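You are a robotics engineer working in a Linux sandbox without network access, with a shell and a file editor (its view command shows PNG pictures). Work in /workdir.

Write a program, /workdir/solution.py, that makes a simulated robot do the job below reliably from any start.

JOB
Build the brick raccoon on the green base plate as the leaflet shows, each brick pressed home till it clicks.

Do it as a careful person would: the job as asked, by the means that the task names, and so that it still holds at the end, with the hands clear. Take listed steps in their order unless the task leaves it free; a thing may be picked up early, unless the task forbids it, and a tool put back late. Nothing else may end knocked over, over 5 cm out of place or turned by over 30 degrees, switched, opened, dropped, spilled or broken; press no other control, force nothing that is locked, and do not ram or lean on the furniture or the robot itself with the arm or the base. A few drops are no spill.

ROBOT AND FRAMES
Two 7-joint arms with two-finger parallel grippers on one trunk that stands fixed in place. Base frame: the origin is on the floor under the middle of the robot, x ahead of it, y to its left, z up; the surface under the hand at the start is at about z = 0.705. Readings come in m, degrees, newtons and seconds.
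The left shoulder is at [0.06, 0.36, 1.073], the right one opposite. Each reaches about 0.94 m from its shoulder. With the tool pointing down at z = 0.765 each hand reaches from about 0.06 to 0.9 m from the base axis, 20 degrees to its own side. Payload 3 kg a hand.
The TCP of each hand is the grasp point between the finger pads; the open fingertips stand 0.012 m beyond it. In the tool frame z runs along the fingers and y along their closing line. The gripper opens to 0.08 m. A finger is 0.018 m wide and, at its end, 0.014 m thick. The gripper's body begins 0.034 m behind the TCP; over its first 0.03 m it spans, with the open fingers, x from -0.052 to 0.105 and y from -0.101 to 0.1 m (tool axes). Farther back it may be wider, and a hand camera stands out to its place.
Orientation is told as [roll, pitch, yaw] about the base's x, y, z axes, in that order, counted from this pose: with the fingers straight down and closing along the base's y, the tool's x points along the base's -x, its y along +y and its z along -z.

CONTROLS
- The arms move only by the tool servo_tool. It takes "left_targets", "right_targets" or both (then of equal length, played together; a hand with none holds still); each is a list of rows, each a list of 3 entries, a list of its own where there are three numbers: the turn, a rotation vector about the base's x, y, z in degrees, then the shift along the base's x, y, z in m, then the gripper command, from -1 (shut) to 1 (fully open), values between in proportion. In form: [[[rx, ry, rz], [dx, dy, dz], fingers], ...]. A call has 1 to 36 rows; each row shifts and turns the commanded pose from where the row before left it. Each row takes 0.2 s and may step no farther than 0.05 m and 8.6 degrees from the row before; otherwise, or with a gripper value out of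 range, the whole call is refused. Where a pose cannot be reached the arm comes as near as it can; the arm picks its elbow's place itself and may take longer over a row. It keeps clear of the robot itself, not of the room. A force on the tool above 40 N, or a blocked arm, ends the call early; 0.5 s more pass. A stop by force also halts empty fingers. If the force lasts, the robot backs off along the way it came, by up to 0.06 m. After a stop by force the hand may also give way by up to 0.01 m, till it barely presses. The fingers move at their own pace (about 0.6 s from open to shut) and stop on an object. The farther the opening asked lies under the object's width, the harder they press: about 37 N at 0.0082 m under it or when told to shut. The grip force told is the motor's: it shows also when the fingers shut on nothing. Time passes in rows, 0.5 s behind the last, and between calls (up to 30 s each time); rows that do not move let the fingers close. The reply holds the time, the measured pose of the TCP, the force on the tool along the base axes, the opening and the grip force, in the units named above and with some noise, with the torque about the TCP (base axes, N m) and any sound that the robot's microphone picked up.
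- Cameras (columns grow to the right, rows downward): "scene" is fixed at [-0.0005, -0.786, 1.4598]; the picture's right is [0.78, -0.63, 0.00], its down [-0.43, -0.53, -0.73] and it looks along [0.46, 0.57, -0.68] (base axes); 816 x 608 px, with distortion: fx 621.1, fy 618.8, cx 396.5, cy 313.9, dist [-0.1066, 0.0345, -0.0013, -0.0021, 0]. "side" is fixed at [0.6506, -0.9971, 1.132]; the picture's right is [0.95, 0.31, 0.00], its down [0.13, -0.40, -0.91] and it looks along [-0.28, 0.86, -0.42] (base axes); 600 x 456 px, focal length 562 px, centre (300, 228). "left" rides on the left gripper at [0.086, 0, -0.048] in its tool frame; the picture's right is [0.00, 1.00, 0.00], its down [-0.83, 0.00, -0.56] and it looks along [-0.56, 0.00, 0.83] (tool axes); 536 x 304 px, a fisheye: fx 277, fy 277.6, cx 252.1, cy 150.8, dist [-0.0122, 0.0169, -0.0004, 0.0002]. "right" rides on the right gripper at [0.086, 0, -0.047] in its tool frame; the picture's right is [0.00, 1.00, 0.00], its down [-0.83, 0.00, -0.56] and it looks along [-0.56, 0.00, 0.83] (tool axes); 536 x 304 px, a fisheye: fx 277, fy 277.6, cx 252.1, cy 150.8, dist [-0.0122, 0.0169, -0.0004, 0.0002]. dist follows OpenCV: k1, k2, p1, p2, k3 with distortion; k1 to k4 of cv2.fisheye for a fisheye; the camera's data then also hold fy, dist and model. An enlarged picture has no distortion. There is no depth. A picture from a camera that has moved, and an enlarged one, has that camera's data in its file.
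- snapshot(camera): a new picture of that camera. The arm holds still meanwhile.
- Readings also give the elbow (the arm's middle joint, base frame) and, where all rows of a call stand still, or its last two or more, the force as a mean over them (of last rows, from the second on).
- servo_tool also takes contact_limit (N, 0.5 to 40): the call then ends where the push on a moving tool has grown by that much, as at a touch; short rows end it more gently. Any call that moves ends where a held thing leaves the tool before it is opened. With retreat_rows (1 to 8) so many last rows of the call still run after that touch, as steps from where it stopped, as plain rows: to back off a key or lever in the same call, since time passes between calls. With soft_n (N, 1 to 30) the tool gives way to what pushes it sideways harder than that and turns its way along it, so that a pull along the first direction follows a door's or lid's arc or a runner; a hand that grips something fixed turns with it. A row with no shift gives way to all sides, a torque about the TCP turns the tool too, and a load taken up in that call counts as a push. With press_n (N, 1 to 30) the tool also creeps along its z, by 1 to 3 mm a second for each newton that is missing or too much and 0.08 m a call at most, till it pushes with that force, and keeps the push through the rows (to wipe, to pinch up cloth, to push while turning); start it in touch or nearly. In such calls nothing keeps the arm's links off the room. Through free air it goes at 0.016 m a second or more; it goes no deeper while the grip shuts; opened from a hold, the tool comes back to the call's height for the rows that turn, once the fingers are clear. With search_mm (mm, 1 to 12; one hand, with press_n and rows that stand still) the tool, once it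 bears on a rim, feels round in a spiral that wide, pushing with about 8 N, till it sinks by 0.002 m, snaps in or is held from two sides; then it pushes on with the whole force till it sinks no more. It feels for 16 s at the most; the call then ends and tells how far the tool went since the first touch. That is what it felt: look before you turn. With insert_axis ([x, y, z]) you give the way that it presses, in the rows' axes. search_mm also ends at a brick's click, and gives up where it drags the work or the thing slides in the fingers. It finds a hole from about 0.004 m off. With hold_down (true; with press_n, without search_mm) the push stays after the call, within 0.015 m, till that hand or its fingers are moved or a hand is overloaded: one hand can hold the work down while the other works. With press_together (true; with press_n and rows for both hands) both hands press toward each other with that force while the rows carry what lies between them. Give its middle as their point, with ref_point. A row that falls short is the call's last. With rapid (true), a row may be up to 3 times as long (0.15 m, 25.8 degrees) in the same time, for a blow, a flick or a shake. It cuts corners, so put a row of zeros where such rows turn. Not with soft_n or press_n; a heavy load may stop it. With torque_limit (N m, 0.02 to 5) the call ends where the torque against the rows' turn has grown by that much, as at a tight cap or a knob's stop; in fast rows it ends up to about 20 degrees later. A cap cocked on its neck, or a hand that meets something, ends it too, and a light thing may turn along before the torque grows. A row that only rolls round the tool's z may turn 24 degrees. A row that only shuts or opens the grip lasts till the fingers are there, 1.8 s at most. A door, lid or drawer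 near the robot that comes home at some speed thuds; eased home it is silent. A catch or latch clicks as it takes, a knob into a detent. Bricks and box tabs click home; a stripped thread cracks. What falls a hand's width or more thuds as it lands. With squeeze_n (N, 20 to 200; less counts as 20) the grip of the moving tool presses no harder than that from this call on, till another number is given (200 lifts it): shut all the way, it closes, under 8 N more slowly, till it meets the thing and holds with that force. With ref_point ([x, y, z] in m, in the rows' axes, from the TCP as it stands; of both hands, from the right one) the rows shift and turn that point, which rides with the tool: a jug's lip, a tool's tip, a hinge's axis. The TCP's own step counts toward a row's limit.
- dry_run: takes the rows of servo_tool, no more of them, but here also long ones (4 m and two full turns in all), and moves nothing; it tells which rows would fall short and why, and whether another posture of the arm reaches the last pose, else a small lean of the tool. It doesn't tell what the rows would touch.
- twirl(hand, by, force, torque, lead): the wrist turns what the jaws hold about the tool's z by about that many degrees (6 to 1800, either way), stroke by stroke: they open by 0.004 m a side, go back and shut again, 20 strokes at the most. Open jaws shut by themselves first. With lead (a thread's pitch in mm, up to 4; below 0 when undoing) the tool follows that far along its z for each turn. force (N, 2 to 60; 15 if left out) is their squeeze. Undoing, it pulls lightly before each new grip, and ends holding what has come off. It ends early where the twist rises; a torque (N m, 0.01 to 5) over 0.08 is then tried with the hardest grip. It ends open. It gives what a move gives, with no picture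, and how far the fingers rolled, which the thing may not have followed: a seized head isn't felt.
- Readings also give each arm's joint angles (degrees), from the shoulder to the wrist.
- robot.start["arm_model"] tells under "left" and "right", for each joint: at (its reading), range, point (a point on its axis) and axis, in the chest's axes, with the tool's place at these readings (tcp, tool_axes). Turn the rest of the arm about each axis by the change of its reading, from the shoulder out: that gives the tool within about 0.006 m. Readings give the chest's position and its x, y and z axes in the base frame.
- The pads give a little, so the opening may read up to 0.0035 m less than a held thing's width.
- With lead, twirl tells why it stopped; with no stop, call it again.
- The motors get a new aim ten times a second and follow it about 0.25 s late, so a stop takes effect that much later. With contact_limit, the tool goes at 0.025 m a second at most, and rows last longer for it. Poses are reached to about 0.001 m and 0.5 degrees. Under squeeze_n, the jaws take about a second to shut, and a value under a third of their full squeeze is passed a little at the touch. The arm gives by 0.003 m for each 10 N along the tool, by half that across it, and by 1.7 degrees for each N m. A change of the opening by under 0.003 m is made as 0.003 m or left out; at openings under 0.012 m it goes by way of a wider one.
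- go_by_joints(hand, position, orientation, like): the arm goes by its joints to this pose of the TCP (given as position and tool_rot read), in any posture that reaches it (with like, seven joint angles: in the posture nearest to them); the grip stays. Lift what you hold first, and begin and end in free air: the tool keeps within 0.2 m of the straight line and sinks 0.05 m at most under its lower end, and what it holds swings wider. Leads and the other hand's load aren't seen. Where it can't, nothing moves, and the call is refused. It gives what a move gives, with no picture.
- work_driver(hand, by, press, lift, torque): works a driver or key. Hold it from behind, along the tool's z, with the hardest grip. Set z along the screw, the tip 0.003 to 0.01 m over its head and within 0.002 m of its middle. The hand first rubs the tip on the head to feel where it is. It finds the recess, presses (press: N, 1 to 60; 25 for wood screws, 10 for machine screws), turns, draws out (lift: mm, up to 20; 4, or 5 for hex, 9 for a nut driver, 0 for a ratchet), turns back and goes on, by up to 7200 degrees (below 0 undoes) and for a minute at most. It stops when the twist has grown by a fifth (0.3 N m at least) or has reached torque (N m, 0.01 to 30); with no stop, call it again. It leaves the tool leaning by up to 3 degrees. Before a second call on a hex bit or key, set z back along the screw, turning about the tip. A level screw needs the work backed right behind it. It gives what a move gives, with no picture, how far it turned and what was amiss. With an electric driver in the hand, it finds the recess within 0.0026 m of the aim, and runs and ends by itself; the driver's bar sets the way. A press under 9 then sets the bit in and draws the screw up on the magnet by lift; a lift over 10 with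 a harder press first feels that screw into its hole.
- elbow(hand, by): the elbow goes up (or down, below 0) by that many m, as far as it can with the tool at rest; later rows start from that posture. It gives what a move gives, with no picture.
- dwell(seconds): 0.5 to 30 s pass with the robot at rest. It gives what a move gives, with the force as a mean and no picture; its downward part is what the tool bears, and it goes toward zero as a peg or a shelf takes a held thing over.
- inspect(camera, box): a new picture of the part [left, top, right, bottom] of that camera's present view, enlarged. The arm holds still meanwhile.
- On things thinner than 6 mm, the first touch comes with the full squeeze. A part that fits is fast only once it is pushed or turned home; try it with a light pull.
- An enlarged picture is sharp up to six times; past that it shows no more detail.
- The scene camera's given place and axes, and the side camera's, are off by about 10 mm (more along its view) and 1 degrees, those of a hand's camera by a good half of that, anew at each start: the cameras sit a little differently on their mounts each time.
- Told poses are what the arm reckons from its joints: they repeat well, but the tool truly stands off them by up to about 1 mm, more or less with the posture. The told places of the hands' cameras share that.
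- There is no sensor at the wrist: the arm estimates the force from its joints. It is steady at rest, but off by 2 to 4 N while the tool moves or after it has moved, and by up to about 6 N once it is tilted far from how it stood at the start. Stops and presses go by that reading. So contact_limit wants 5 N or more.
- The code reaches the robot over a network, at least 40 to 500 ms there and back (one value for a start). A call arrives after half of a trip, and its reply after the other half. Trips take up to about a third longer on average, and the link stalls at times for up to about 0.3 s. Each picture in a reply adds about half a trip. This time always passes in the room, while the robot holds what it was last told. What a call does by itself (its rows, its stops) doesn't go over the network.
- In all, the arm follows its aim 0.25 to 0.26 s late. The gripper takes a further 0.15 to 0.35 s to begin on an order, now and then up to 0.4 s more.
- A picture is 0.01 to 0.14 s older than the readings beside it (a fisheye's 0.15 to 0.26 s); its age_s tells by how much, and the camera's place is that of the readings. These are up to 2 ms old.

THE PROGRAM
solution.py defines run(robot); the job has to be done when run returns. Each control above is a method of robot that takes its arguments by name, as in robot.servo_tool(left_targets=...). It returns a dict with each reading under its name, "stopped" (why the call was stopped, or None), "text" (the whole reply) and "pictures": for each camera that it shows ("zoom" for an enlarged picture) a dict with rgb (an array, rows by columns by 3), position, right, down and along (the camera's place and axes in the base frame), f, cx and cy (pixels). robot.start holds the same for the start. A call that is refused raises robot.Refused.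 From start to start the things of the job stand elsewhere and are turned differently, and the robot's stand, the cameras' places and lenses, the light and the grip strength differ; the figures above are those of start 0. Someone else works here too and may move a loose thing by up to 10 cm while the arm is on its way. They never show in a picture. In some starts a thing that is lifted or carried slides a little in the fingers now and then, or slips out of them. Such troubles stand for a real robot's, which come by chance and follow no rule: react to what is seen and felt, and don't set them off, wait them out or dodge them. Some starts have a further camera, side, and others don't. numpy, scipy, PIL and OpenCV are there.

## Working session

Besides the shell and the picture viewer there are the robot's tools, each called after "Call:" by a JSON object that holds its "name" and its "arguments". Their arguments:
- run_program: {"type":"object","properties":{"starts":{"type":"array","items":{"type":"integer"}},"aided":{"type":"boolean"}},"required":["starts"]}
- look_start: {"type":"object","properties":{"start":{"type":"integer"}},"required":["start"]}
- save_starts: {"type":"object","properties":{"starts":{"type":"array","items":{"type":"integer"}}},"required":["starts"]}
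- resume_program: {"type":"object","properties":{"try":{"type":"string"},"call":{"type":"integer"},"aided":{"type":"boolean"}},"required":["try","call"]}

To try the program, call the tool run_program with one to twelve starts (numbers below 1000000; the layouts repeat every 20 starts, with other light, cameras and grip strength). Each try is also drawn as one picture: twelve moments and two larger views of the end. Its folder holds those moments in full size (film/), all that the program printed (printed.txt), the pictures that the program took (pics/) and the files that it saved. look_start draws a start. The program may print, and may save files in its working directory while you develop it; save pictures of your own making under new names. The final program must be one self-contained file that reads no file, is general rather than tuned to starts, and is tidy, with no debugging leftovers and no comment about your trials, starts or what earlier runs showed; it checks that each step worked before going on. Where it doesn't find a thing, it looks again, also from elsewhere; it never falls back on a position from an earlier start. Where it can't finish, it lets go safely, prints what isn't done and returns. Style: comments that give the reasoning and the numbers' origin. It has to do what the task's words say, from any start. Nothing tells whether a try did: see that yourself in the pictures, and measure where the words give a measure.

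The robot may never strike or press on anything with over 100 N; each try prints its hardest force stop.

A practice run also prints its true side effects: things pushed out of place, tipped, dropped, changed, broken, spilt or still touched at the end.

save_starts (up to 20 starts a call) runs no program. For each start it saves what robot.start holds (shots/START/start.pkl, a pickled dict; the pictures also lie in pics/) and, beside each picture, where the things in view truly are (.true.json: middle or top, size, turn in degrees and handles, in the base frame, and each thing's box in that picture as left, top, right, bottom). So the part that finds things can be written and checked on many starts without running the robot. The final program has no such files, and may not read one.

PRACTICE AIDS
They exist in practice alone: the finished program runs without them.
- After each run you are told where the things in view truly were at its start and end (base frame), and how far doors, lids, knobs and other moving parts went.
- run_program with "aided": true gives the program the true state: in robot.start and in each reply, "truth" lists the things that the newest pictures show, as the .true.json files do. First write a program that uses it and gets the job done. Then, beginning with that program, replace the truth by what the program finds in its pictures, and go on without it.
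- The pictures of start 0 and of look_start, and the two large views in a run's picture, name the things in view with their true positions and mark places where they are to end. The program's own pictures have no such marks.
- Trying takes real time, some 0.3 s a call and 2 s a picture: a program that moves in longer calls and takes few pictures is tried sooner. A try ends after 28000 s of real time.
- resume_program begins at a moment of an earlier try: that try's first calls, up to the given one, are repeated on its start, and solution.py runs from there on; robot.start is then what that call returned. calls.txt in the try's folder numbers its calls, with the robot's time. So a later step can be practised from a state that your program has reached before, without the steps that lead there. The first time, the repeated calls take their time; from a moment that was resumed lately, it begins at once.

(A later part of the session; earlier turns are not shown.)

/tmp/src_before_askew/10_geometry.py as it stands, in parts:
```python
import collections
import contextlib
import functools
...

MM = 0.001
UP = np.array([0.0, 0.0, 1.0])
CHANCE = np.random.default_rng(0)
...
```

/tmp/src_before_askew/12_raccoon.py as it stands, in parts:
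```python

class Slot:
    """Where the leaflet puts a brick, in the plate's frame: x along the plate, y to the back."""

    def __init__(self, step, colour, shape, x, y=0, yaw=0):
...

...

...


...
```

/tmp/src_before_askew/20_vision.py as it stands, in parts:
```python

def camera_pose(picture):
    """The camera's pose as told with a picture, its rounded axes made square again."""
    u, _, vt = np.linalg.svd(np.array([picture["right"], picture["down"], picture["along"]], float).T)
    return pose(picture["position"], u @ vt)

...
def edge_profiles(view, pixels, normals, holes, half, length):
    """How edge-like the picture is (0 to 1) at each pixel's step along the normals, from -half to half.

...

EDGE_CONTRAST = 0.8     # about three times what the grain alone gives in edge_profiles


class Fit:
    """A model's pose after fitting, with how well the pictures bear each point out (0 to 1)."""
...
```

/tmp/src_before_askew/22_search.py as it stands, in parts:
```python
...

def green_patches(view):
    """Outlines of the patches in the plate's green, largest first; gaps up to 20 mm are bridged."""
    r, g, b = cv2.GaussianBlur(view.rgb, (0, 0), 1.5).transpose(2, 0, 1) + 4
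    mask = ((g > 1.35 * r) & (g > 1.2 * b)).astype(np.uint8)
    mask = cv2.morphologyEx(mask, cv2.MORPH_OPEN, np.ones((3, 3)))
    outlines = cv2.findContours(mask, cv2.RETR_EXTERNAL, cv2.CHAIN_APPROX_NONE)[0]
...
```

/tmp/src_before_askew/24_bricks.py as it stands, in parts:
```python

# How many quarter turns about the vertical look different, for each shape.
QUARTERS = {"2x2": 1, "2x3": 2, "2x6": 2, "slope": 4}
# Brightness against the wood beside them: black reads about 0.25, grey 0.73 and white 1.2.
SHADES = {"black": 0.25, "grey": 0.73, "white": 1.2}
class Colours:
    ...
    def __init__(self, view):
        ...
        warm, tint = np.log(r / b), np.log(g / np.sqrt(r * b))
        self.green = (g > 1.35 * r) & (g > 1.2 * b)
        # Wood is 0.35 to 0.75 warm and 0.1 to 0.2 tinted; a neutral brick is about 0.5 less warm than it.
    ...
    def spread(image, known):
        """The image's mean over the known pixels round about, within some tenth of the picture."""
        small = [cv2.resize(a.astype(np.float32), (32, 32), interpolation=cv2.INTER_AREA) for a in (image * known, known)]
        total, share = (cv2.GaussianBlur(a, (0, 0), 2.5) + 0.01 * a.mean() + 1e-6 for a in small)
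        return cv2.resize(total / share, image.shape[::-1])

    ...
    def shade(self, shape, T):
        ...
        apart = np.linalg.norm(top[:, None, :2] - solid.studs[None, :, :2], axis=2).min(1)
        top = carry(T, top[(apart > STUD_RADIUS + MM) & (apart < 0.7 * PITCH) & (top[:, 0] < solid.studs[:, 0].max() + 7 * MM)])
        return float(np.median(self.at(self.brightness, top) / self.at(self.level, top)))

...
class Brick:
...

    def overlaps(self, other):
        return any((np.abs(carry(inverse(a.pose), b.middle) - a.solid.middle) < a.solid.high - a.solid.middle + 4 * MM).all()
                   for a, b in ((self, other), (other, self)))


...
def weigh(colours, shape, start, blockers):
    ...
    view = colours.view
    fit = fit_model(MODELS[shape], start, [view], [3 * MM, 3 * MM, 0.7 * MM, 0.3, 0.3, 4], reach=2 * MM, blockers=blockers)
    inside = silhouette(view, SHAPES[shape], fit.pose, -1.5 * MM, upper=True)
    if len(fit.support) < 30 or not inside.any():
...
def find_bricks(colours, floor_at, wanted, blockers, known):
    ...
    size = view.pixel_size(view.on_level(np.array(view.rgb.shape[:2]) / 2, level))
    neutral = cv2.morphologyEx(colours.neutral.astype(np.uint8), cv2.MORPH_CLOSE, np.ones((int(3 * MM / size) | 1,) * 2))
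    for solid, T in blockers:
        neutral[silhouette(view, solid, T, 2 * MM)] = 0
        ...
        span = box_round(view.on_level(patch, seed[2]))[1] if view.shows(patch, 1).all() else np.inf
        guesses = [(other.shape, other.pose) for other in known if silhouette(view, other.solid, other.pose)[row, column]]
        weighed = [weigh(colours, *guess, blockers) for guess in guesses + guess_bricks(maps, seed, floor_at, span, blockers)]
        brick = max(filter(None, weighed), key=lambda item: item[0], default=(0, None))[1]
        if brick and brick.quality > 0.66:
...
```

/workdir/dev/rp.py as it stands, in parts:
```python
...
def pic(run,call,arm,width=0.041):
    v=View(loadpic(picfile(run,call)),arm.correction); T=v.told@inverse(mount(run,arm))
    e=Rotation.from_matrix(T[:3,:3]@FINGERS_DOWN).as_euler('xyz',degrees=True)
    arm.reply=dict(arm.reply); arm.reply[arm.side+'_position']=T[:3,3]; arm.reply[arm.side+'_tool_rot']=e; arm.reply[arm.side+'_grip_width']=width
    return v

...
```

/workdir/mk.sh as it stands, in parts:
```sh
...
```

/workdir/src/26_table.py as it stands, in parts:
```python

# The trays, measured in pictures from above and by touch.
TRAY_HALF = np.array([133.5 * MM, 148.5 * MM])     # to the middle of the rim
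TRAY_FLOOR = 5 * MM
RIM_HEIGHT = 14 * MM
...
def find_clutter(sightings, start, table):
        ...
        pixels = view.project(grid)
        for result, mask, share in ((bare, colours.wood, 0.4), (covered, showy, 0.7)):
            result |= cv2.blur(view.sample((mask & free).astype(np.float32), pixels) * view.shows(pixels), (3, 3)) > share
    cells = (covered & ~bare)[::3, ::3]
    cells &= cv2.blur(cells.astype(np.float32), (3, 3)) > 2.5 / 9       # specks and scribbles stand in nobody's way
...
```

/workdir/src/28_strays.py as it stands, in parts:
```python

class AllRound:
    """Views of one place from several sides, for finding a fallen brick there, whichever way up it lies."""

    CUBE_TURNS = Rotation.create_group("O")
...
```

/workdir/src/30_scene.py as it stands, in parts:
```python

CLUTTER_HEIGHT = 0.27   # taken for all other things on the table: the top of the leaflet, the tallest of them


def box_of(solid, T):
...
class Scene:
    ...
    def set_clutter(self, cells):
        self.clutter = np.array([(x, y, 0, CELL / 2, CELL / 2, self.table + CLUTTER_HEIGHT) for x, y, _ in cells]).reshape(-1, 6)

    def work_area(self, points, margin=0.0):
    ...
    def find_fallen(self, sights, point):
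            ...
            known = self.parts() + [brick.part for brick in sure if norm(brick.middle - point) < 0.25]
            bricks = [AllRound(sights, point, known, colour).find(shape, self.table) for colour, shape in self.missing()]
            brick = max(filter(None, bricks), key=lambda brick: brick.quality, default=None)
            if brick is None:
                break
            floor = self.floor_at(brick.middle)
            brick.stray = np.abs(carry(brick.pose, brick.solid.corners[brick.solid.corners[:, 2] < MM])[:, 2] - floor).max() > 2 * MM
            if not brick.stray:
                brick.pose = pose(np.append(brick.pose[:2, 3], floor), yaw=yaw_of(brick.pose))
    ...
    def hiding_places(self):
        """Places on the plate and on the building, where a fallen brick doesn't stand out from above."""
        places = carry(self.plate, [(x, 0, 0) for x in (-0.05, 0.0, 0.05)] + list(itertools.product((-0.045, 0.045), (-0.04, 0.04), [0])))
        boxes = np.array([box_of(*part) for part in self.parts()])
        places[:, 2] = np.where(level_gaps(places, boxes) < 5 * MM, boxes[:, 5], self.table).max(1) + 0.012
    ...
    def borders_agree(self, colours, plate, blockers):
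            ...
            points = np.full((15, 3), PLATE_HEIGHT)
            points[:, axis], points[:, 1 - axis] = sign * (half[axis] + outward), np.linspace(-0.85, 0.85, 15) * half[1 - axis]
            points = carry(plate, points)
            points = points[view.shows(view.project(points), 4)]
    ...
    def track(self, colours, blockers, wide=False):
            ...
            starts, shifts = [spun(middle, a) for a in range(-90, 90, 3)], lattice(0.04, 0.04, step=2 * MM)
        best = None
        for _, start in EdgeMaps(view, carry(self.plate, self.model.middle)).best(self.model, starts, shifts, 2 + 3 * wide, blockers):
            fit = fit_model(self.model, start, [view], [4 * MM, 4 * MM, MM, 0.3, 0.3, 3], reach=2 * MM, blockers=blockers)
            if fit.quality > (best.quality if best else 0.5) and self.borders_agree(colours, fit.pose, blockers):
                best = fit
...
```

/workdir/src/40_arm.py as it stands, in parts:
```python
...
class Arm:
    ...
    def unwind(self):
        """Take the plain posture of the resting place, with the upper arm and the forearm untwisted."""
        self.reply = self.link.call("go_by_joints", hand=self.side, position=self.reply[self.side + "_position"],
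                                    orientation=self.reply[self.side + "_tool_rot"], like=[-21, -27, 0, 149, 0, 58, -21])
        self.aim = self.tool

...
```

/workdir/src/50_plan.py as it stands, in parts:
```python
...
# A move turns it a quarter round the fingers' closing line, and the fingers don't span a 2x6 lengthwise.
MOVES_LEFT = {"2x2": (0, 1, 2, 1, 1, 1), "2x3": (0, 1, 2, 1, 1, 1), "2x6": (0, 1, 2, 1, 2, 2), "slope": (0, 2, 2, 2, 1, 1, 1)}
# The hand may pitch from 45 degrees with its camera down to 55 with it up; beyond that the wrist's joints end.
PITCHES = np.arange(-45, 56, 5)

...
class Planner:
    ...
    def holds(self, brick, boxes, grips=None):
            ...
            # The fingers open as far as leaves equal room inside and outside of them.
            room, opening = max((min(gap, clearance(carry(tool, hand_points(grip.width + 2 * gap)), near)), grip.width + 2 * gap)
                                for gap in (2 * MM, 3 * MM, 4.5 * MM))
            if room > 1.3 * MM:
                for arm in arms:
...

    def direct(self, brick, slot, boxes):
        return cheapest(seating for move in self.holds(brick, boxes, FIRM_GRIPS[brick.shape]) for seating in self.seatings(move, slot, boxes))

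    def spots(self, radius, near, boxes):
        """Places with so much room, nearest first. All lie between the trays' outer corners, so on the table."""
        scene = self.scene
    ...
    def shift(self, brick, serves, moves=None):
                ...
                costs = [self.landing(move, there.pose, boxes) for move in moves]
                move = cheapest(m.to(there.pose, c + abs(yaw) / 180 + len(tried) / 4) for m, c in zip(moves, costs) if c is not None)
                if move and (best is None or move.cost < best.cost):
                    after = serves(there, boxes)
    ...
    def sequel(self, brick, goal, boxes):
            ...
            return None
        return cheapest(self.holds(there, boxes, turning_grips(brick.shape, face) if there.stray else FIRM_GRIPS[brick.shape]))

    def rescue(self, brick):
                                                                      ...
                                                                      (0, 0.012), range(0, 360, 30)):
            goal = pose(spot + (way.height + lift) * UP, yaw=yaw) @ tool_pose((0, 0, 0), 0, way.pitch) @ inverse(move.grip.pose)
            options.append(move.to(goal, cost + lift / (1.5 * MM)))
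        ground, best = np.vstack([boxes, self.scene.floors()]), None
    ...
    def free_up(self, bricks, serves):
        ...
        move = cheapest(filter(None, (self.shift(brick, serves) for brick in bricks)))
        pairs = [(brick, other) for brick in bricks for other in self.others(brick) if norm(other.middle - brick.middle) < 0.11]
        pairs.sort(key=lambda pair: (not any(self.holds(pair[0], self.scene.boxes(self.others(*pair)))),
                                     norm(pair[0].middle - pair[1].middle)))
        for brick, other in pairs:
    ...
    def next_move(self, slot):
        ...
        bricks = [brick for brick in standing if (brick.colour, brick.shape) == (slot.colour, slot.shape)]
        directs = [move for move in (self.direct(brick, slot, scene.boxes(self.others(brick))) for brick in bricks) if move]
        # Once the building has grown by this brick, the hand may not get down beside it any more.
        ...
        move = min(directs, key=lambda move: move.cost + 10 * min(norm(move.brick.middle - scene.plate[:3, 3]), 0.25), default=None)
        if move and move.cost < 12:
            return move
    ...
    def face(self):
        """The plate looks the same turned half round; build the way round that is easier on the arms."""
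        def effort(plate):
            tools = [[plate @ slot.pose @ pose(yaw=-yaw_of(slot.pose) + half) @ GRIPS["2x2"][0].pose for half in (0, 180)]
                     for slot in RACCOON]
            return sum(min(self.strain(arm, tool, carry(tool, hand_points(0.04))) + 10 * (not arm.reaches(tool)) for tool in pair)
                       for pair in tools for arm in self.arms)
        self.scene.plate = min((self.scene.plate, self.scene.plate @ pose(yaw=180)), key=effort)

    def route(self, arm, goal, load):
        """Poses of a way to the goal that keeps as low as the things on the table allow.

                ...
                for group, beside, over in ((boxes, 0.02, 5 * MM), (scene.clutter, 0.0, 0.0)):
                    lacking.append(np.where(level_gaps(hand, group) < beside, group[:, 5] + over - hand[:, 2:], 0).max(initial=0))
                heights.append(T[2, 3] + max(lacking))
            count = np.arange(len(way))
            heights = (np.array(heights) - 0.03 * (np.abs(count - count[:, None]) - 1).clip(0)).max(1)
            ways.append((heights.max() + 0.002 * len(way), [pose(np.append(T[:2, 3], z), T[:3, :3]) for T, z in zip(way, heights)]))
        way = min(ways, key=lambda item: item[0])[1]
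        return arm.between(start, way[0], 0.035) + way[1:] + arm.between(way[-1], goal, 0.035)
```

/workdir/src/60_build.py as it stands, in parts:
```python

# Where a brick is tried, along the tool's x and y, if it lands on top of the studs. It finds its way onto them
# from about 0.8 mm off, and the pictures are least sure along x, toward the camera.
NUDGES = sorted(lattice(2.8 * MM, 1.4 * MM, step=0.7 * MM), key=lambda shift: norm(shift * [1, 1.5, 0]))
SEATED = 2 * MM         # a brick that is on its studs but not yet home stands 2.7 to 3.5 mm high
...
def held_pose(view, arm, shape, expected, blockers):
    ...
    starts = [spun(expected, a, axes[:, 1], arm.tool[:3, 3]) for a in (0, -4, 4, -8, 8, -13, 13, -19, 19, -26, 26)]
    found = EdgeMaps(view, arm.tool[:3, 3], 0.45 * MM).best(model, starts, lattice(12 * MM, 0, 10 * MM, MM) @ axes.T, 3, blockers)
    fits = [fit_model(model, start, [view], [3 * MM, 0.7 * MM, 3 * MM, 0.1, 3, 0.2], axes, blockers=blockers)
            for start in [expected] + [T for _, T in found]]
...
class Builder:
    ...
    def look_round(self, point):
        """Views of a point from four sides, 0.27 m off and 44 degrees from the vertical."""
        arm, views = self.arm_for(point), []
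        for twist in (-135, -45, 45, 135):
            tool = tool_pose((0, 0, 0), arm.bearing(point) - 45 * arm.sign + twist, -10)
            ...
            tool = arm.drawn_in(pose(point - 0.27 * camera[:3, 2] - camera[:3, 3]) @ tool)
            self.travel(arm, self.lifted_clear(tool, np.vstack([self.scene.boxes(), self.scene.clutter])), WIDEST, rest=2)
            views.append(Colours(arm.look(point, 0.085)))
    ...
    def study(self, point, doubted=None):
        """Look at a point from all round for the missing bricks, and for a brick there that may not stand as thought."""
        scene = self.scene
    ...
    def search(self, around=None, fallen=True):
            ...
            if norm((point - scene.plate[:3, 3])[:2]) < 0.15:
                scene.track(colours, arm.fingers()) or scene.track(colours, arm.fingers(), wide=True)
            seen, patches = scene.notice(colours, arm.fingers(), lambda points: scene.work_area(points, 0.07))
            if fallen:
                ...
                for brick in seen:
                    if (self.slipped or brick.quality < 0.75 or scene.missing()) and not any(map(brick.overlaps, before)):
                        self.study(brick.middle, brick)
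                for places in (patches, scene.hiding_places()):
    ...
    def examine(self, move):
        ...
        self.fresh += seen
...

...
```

```bash
cd /workdir && cp -r src /tmp/src_before_tidy && python - <<'E'
import sys; sys.path.insert(0,'dev')
from ed import *
G='src/10_geometry.py'; V='src/20_vision.py'; R='src/22_search.py'; K='src/24_bricks.py'; T='src/26_table.py'; Y='src/28_strays.py'
sub(G,'import collections\n','''"""Builds the brick raccoon on the green base plate, with the cameras on the hands.

1. Each hand's camera is calibrated on the bare plate. Views from above then give the trays, the loose bricks
   and the other things on the table.
2. For each place in the leaflet, a brick, an arm and a grip are chosen so that the hand has room both where it
   takes the brick and where it sets it. Where there is none, the brick or a neighbour is moved first.
3. The held brick and the building are fitted in one picture. The brick is lined up by that and pressed, a few
   newtons more each time, till it clicks; a last picture confirms its place.
4. A brick or a plate that is no longer where it was is looked for. A brick that has slipped out of the fingers
   is found from all round, stood up again and used.

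Lengths are in metres and angles in degrees. A pose is a 4 x 4 matrix, in the base frame unless said otherwise.
"""
import collections
''')
sub(G,'''MM = 0.001
''','''
# ---- Geometry and the bricks' shapes

MM = 0.001
''')
sub('src/12_raccoon.py','\n\nclass Slot:','\n\n# ---- The leaflet\n\nclass Slot:')
sub(V,'\n\ndef camera_pose','''

# ---- Fitting models to the edges in pictures

EDGE_CONTRAST = 0.8     # about three times what the grain alone gives in edge_profiles


def camera_pose''')
sub(V,'''EDGE_CONTRAST = 0.8     # about three times what the grain alone gives in edge_profiles


class Fit''','class Fit')
sub(V,'How edge-like the picture is (0 to 1) at each','How edge-like the picture is at each')
sub(R,'def green_patches(view):\n    """Outlines of the patches in the plate\'s green, largest first; gaps up to 20 mm are bridged."""\n    r, g, b = cv2.GaussianBlur(view.rgb, (0, 0), 1.5).transpose(2, 0, 1) + 4\n    mask = ((g > 1.35 * r) & (g > 1.2 * b)).astype(np.uint8)\n',
'''# ---- Finding the plate, and calibrating a camera on it

def is_green(r, g, b):
    """The plate has about twice as much green as red; wood and bricks have no more green than red."""
    return (g > 1.35 * r) & (g > 1.2 * b)


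def green_patches(view):
    """Outlines of the patches in the plate's green, largest first."""
    mask = is_green(*cv2.GaussianBlur(view.rgb, (0, 0), 1.5).transpose(2, 0, 1) + 4).astype(np.uint8)
''')
sub(K,'self.green = (g > 1.35 * r) & (g > 1.2 * b)','self.green = is_green(r, g, b)')
sub(K,'\n\n# How many quarter turns','\n\n# ---- Finding upright bricks\n\n# How many quarter turns')
sub(K,'''        small = [cv2.resize(a.astype(np.float32), (32, 32), interpolation=cv2.INTER_AREA) for a in (image * known, known)]
''','''        small = [cv2.resize(a.astype(np.float32), (32, 32), interpolation=cv2.INTER_AREA)
                 for a in (image * known, known)]
''')
sub(K,'''        top = carry(T, top[(apart > STUD_RADIUS + MM) & (apart < 0.7 * PITCH) & (top[:, 0] < solid.studs[:, 0].max() + 7 * MM)])
''','''        level = top[:, 0] < solid.studs[:, 0].max() + 7 * MM
        top = carry(T, top[(apart > STUD_RADIUS + MM) & (apart < 0.7 * PITCH) & level])
''')
sub(K,'''    def overlaps(self, other):
        return any((np.abs(carry(inverse(a.pose), b.middle) - a.solid.middle) < a.solid.high - a.solid.middle + 4 * MM).all()
                   for a, b in ((self, other), (other, self)))
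''','''    def covers(self, point):
        offset = np.abs(carry(inverse(self.pose), point) - self.solid.middle)
        return (offset < self.solid.high - self.solid.middle + 4 * MM).all()

    def overlaps(self, other):
        return self.covers(other.middle) or other.covers(self.middle)
''')
sub(K,'''    fit = fit_model(MODELS[shape], start, [view], [3 * MM, 3 * MM, 0.7 * MM, 0.3, 0.3, 4], reach=2 * MM, blockers=blockers)
''','''    freedom = [3 * MM, 3 * MM, 0.7 * MM, 0.3, 0.3, 4]       # it stands level on a floor of known height
    fit = fit_model(MODELS[shape], start, [view], freedom, reach=2 * MM, blockers=blockers)
''')
sub(K,'''    neutral = cv2.morphologyEx(colours.neutral.astype(np.uint8), cv2.MORPH_CLOSE, np.ones((int(3 * MM / size) | 1,) * 2))
''','''    bridge = np.ones((int(3 * MM / size) | 1,) * 2)
    neutral = cv2.morphologyEx(colours.neutral.astype(np.uint8), cv2.MORPH_CLOSE, bridge)
''')
sub(K,'''        guesses = [(other.shape, other.pose) for other in known if silhouette(view, other.solid, other.pose)[row, column]]
        weighed = [weigh(colours, *guess, blockers) for guess in guesses + guess_bricks(maps, seed, floor_at, span, blockers)]
''','''        guesses = [(other.shape, other.pose) for other in known if silhouette(view, *other.part)[row, column]]
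        guesses += guess_bricks(maps, seed, floor_at, span, blockers)
        weighed = [weigh(colours, *guess, blockers) for guess in guesses]
''')
sub(T,'\n\n# The trays, measured','\n\n# ---- Finding the trays and the other things on the table\n\n# The trays, measured')
sub(T,'''        for result, mask, share in ((bare, colours.wood, 0.4), (covered, showy, 0.7)):
            result |= cv2.blur(view.sample((mask & free).astype(np.float32), pixels) * view.shows(pixels), (3, 3)) > share
''','''        wooden, other = (cv2.blur(view.sample((mask & free).astype(np.float32), pixels) * view.shows(pixels), (3, 3))
                         for mask in (colours.wood, showy))
        bare |= wooden > 0.4
        covered |= other > 0.7
''')
sub(Y,'\n\nclass AllRound','\n\n# ---- Finding fallen bricks\n\nclass AllRound')
sub(S,'\n\nCLUTTER_HEIGHT','\n\n# ---- What is known about the table\n\nCLUTTER_HEIGHT')
sub(S,'''        self.clutter = np.array([(x, y, 0, CELL / 2, CELL / 2, self.table + CLUTTER_HEIGHT) for x, y, _ in cells]).reshape(-1, 6)
''','''        boxes = [(x, y, 0, CELL / 2, CELL / 2, self.table + CLUTTER_HEIGHT) for x, y, _ in cells]
        self.clutter = np.array(boxes).reshape(-1, 6)
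''')
sub(S,'''            bricks = [AllRound(sights, point, known, colour).find(shape, self.table) for colour, shape in self.missing()]
''','''            bricks = [AllRound(sights, point, known, colour).find(shape, self.table)
                      for colour, shape in self.missing()]
''')
sub(S,'''            floor = self.floor_at(brick.middle)
            brick.stray = np.abs(carry(brick.pose, brick.solid.corners[brick.solid.corners[:, 2] < MM])[:, 2] - floor).max() > 2 * MM
''','''            floor, feet = self.floor_at(brick.middle), brick.solid.corners[brick.solid.corners[:, 2] < MM]
            brick.stray = np.abs(carry(brick.pose, feet)[:, 2] - floor).max() > 2 * MM
''')
sub(S,'''        places = carry(self.plate, [(x, 0, 0) for x in (-0.05, 0.0, 0.05)] + list(itertools.product((-0.045, 0.045), (-0.04, 0.04), [0])))
''','''        beside = list(itertools.product((-0.045, 0.045), (-0.04, 0.04), [0]))
        places = carry(self.plate, [(x, 0, 0) for x in (-0.05, 0.0, 0.05)] + beside)
''')
sub(S,'''            points[:, axis], points[:, 1 - axis] = sign * (half[axis] + outward), np.linspace(-0.85, 0.85, 15) * half[1 - axis]
''','''            points[:, axis] = sign * (half[axis] + outward)
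            points[:, 1 - axis] = np.linspace(-0.85, 0.85, 15) * half[1 - axis]
''')
sub(S,'''        best = None
        for _, start in EdgeMaps(view, carry(self.plate, self.model.middle)).best(self.model, starts, shifts, 2 + 3 * wide, blockers):
            fit = fit_model(self.model, start, [view], [4 * MM, 4 * MM, MM, 0.3, 0.3, 3], reach=2 * MM, blockers=blockers)
''','''        maps, freedom, best = EdgeMaps(view, carry(self.plate, self.model.middle)), [4 * MM, 4 * MM, MM, 0.3, 0.3, 3], None
        for _, start in maps.best(self.model, starts, shifts, 2 + 3 * wide, blockers):
            fit = fit_model(self.model, start, [view], freedom, reach=2 * MM, blockers=blockers)
''')
sub(S,'''        maps, freedom, best = EdgeMaps(view, carry(self.plate, self.model.middle)), [4 * MM, 4 * MM, MM, 0.3, 0.3, 3], None
''','''        maps = EdgeMaps(view, carry(self.plate, self.model.middle))
        freedom, best = [4 * MM, 4 * MM, MM, 0.3, 0.3, 3], None
''')
sub(A,'\n\nFINGERS_DOWN','\n\n# ---- The arms\n\nFINGERS_DOWN')
sub(A,'''        self.reply = self.link.call("go_by_joints", hand=self.side, position=self.reply[self.side + "_position"],
                                    orientation=self.reply[self.side + "_tool_rot"], like=[-21, -27, 0, 149, 0, 58, -21])
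''','''        self.reply = self.link.call("go_by_joints", hand=self.side, like=[-21, -27, 0, 149, 0, 58, -21],
                                    position=self.reply[self.side + "_position"],
                                    orientation=self.reply[self.side + "_tool_rot"])
''')
sub(P,'\n\nTIP = ','\n\n# ---- Choosing grips and ways\n\nTIP = ')
sub(P,'''MOVES_LEFT = {"2x2": (0, 1, 2, 1, 1, 1), "2x3": (0, 1, 2, 1, 1, 1), "2x6": (0, 1, 2, 1, 2, 2), "slope": (0, 2, 2, 2, 1, 1, 1)}
''','''MOVES_LEFT = {"2x2": (0, 1, 2, 1, 1, 1), "2x3": (0, 1, 2, 1, 1, 1), "2x6": (0, 1, 2, 1, 2, 2),
              "slope": (0, 2, 2, 2, 1, 1, 1)}
''')
sub(P,'''            room, opening = max((min(gap, clearance(carry(tool, hand_points(grip.width + 2 * gap)), near)), grip.width + 2 * gap)
                                for gap in (2 * MM, 3 * MM, 4.5 * MM))
''','''            room, opening = max((min(gap, clearance(carry(tool, hand_points(grip.width + 2 * gap)), near)),
                                 grip.width + 2 * gap) for gap in (2 * MM, 3 * MM, 4.5 * MM))
''')
sub(P,'''    def direct(self, brick, slot, boxes):
        return cheapest(seating for move in self.holds(brick, boxes, FIRM_GRIPS[brick.shape]) for seating in self.seatings(move, slot, boxes))
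''','''    def direct(self, brick, slot, boxes):
        """The best move that brings the brick into the slot in one grip, or None."""
        return cheapest(seating for move in self.holds(brick, boxes, FIRM_GRIPS[brick.shape])
                        for seating in self.seatings(move, slot, boxes))
''')
sub(P,'''                move = cheapest(m.to(there.pose, c + abs(yaw) / 180 + len(tried) / 4) for m, c in zip(moves, costs) if c is not None)
''','''                move = cheapest(move.to(there.pose, cost + abs(yaw) / 180 + len(tried) / 4)
                                for move, cost in zip(moves, costs) if cost is not None)
''')
sub(P,'''        return cheapest(self.holds(there, boxes, turning_grips(brick.shape, face) if there.stray else FIRM_GRIPS[brick.shape]))
''','''        grips = turning_grips(brick.shape, face) if there.stray else FIRM_GRIPS[brick.shape]
        return cheapest(self.holds(there, boxes, grips))
''')
sub(P,'''            goal = pose(spot + (way.height + lift) * UP, yaw=yaw) @ tool_pose((0, 0, 0), 0, way.pitch) @ inverse(move.grip.pose)
''','''            goal = tool_pose(spot + (way.height + lift) * UP, yaw, way.pitch) @ inverse(move.grip.pose)
''')
sub(P,'''        pairs = [(brick, other) for brick in bricks for other in self.others(brick) if norm(other.middle - brick.middle) < 0.11]
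''','''        pairs = [(brick, other) for brick in bricks for other in self.others(brick)
                 if norm(other.middle - brick.middle) < 0.11]
''')
between(P,'        directs = [move for move in (self.direct','        if move and move.cost < 12:','''        directs = list(filter(None, (self.direct(brick, slot, scene.boxes(self.others(brick))) for brick in bricks)))
        # Once the building has grown by this brick, the hand may not get down beside it any more.
        now, grown = scene.boxes([]), scene.boxes([], scene.built + [slot])
        apart = {brick: min(norm(brick.middle - scene.plate[:3, 3]), 0.25) for brick in standing}
        for brick in standing:
            if apart[brick] < 0.2 and any(self.holds(brick, now)) and not any(self.holds(brick, grown)):
                move = cheapest(move for move in directs if move.brick is brick)
                move = move or self.free_up([brick], self.stays_handy)
                if move:
                    return move
        # Bricks near the plate go first for the same reason.
        move = min(directs, key=lambda move: move.cost + 10 * apart[move.brick], default=None)
''')
between(P,'        def effort(plate):','        self.scene.plate = min(','''        def effort(plate):
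            total = 0.0
            for slot, arm in itertools.product(RACCOON, self.arms):
                tools = [plate @ pose(slot.pose[:3, 3], yaw=yaw) @ GRIPS["2x2"][0].pose for yaw in (0, 180)]
                total += min(self.strain(arm, tool, carry(tool, hand_points(0.04))) + 10 * (not arm.reaches(tool))
                             for tool in tools)
            return total

''')
sub(P,'''                    lacking.append(np.where(level_gaps(hand, group) < beside, group[:, 5] + over - hand[:, 2:], 0).max(initial=0))
''','''                    lacking.append((group[:, 5] + over - hand[:, 2:])[level_gaps(hand, group) < beside].max(initial=0))
''')
sub(P,'''            count = np.arange(len(way))
''','''            # Each height is reached a step early, and by a ramp of 0.03 m a step.
            count = np.arange(len(way))
''')
sub(P,'''            ways.append((heights.max() + 0.002 * len(way), [pose(np.append(T[:2, 3], z), T[:3, :3]) for T, z in zip(way, heights)]))
''','''            raised = [pose(np.append(T[:2, 3], z), T[:3, :3]) for T, z in zip(way, heights)]
            ways.append((heights.max() + 0.002 * len(way), raised))
''')
sub(B,'\n\n# Where a brick is tried','\n\n# ---- Doing the job\n\n# Where a brick is tried')
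sub(B,'''    found = EdgeMaps(view, arm.tool[:3, 3], 0.45 * MM).best(model, starts, lattice(12 * MM, 0, 10 * MM, MM) @ axes.T, 3, blockers)
''','''    shifts = lattice(12 * MM, 0, 10 * MM, MM) @ axes.T
    found = EdgeMaps(view, arm.tool[:3, 3], 0.45 * MM).best(model, starts, shifts, 3, blockers)
''')
sub(B,'''        arm, views = self.arm_for(point), []
''','''        arm, views, boxes = self.arm_for(point), [], np.vstack([self.scene.boxes(), self.scene.clutter])
''')
sub(B,"self.lifted_clear(tool, np.vstack([self.scene.boxes(), self.scene.clutter]))","self.lifted_clear(tool, boxes)")
sub(B,"Look at a point from all round for the missing bricks, and for a brick there that may not stand as thought.","Look at a point from all round for the missing bricks, and for one there that may not stand as thought.")
sub(B,'''                    if (self.slipped or brick.quality < 0.75 or scene.missing()) and not any(map(brick.overlaps, before)):
''','''                    doubt = self.slipped or brick.quality < 0.75 or scene.missing()
                    if doubt and not any(map(brick.overlaps, before)):
''')
sub(B,'''        self.travel(arm, self.lifted_clear(pose(0.09 * UP) @ brick.pose @ move.grip.pose, scene.boxes()), move.opening, rest=2)
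''','''        above = pose(0.09 * UP) @ brick.pose @ move.grip.pose
        self.travel(arm, self.lifted_clear(above, scene.boxes()), move.opening, rest=2)
''')
sub(B,'''        seen, _ = scene.notice(colours, arm.fingers(), lambda points: np.linalg.norm(points - brick.middle, axis=-1) < 0.075)
''','''        seen, _ = scene.notice(colours, arm.fingers(),
                               lambda points: np.linalg.norm(points - brick.middle, axis=-1) < 0.075)
''')
sub(B,'''            fit = self.scene.track(colours, self.in_the_way(arm)) or self.scene.track(colours, self.in_the_way(arm), wide=True)
''','''            fit = self.scene.find_again(colours, self.in_the_way(arm))
''')
sub(B,'''                scene.track(colours, arm.fingers()) or scene.track(colours, arm.fingers(), wide=True)
''','''                scene.find_again(colours, arm.fingers())
''')
open(S,'a').write('''
    def find_again(self, colours, blockers):
        """Find the building in a view from above, in which it may have been moved."""
        return self.track(colours, blockers) or self.track(colours, blockers, wide=True)
''')
sub(B,"The pads give, so the opening reads up to 3.5 mm less than the brick's width; they may also miss its studs.","The pads give, so the opening reads up to 3.5 mm under the brick's width; they may also miss its studs.")
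sub(B,'''        height = carry(brick.pose, brick.solid.hull)[:, 2].max() + 0.01 - carry(tool, hand_points(move.opening))[:, 2].min()
        self.fresh = []
        there = self.travel(arm, pose(height * upward / upward[2]) @ tool, move.opening) and arm.go(tool, contact_limit=9)
''','''        tips = carry(tool, hand_points(move.opening))[:, 2].min()
        height = carry(brick.pose, brick.solid.hull)[:, 2].max() + 0.01 - tips
        above = pose(height * upward / upward[2]) @ tool
        self.fresh = []
        there = self.travel(arm, above, move.opening) and arm.go(tool, contact_limit=9)
''')
sub(B,'''                nudge = next((shift for shift in NUDGES if all(norm(shift - miss) > 0.45 * MM for miss in missed)), NUDGES[0])
''','''                untried = (shift for shift in NUDGES if all(norm(shift - miss) > 0.45 * MM for miss in missed))
                nudge = next(untried, NUDGES[0])
''')
sub(B,'''        idle, before, touch = arm.force[2], self.link.sounds.copy(), None
''','''        idle, before, touch = arm.force[2], self.link.sounds.copy(), None
        most = min(HARDEST, idle + 10 + STUD_FORCE * studs)
''')
sub(B,"force > min(HARDEST, idle + 10 + STUD_FORCE * studs):","force > most:")
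sub(B,'''            _, gap, clicked = push(depth, tool @ self.held.pose @ pose(axes=turn((0, 1, 0), 4)) @ inverse(self.held.pose))
''','''            tipped = self.held.pose @ pose(axes=turn((0, 1, 0), 4)) @ inverse(self.held.pose)
            _, gap, clicked = push(depth, tool @ tipped)
''')
E
awk 'length>120{print FILENAME":"FNR": "$0}' src/*.py; ./mk.sh; cd dev; python t12.py | tail -1; python - <<'E'
from rp import *
# equivalence of tool_pose rewrite and plate green
print(np.abs(pose((1,2,3),yaw=30)@tool_pose((0,0,0),0,25)-tool_pose((1,2,3),30,25)).max())
im=cv2.imread('/workdir/start0/pics/000_left.png')[...,::-1].astype(float)+4; m=is_green(*im.transpose(2,0,1)); print(m.sum(),np.median(im[m],0))
E
```

```text
2253 solution.py
slope True 0.043 0.052 112.22225140106727 [0.7048 0.1579 0.7209] -110.0 2.4493495561504155e-15 [0.6555 0.2882 0.7256]
0.0
6179 [23. 44. 25.]
```

```bash
cd /workdir && ./mk.sh dev/dbg.py
```

```text
2338 solution.py
```

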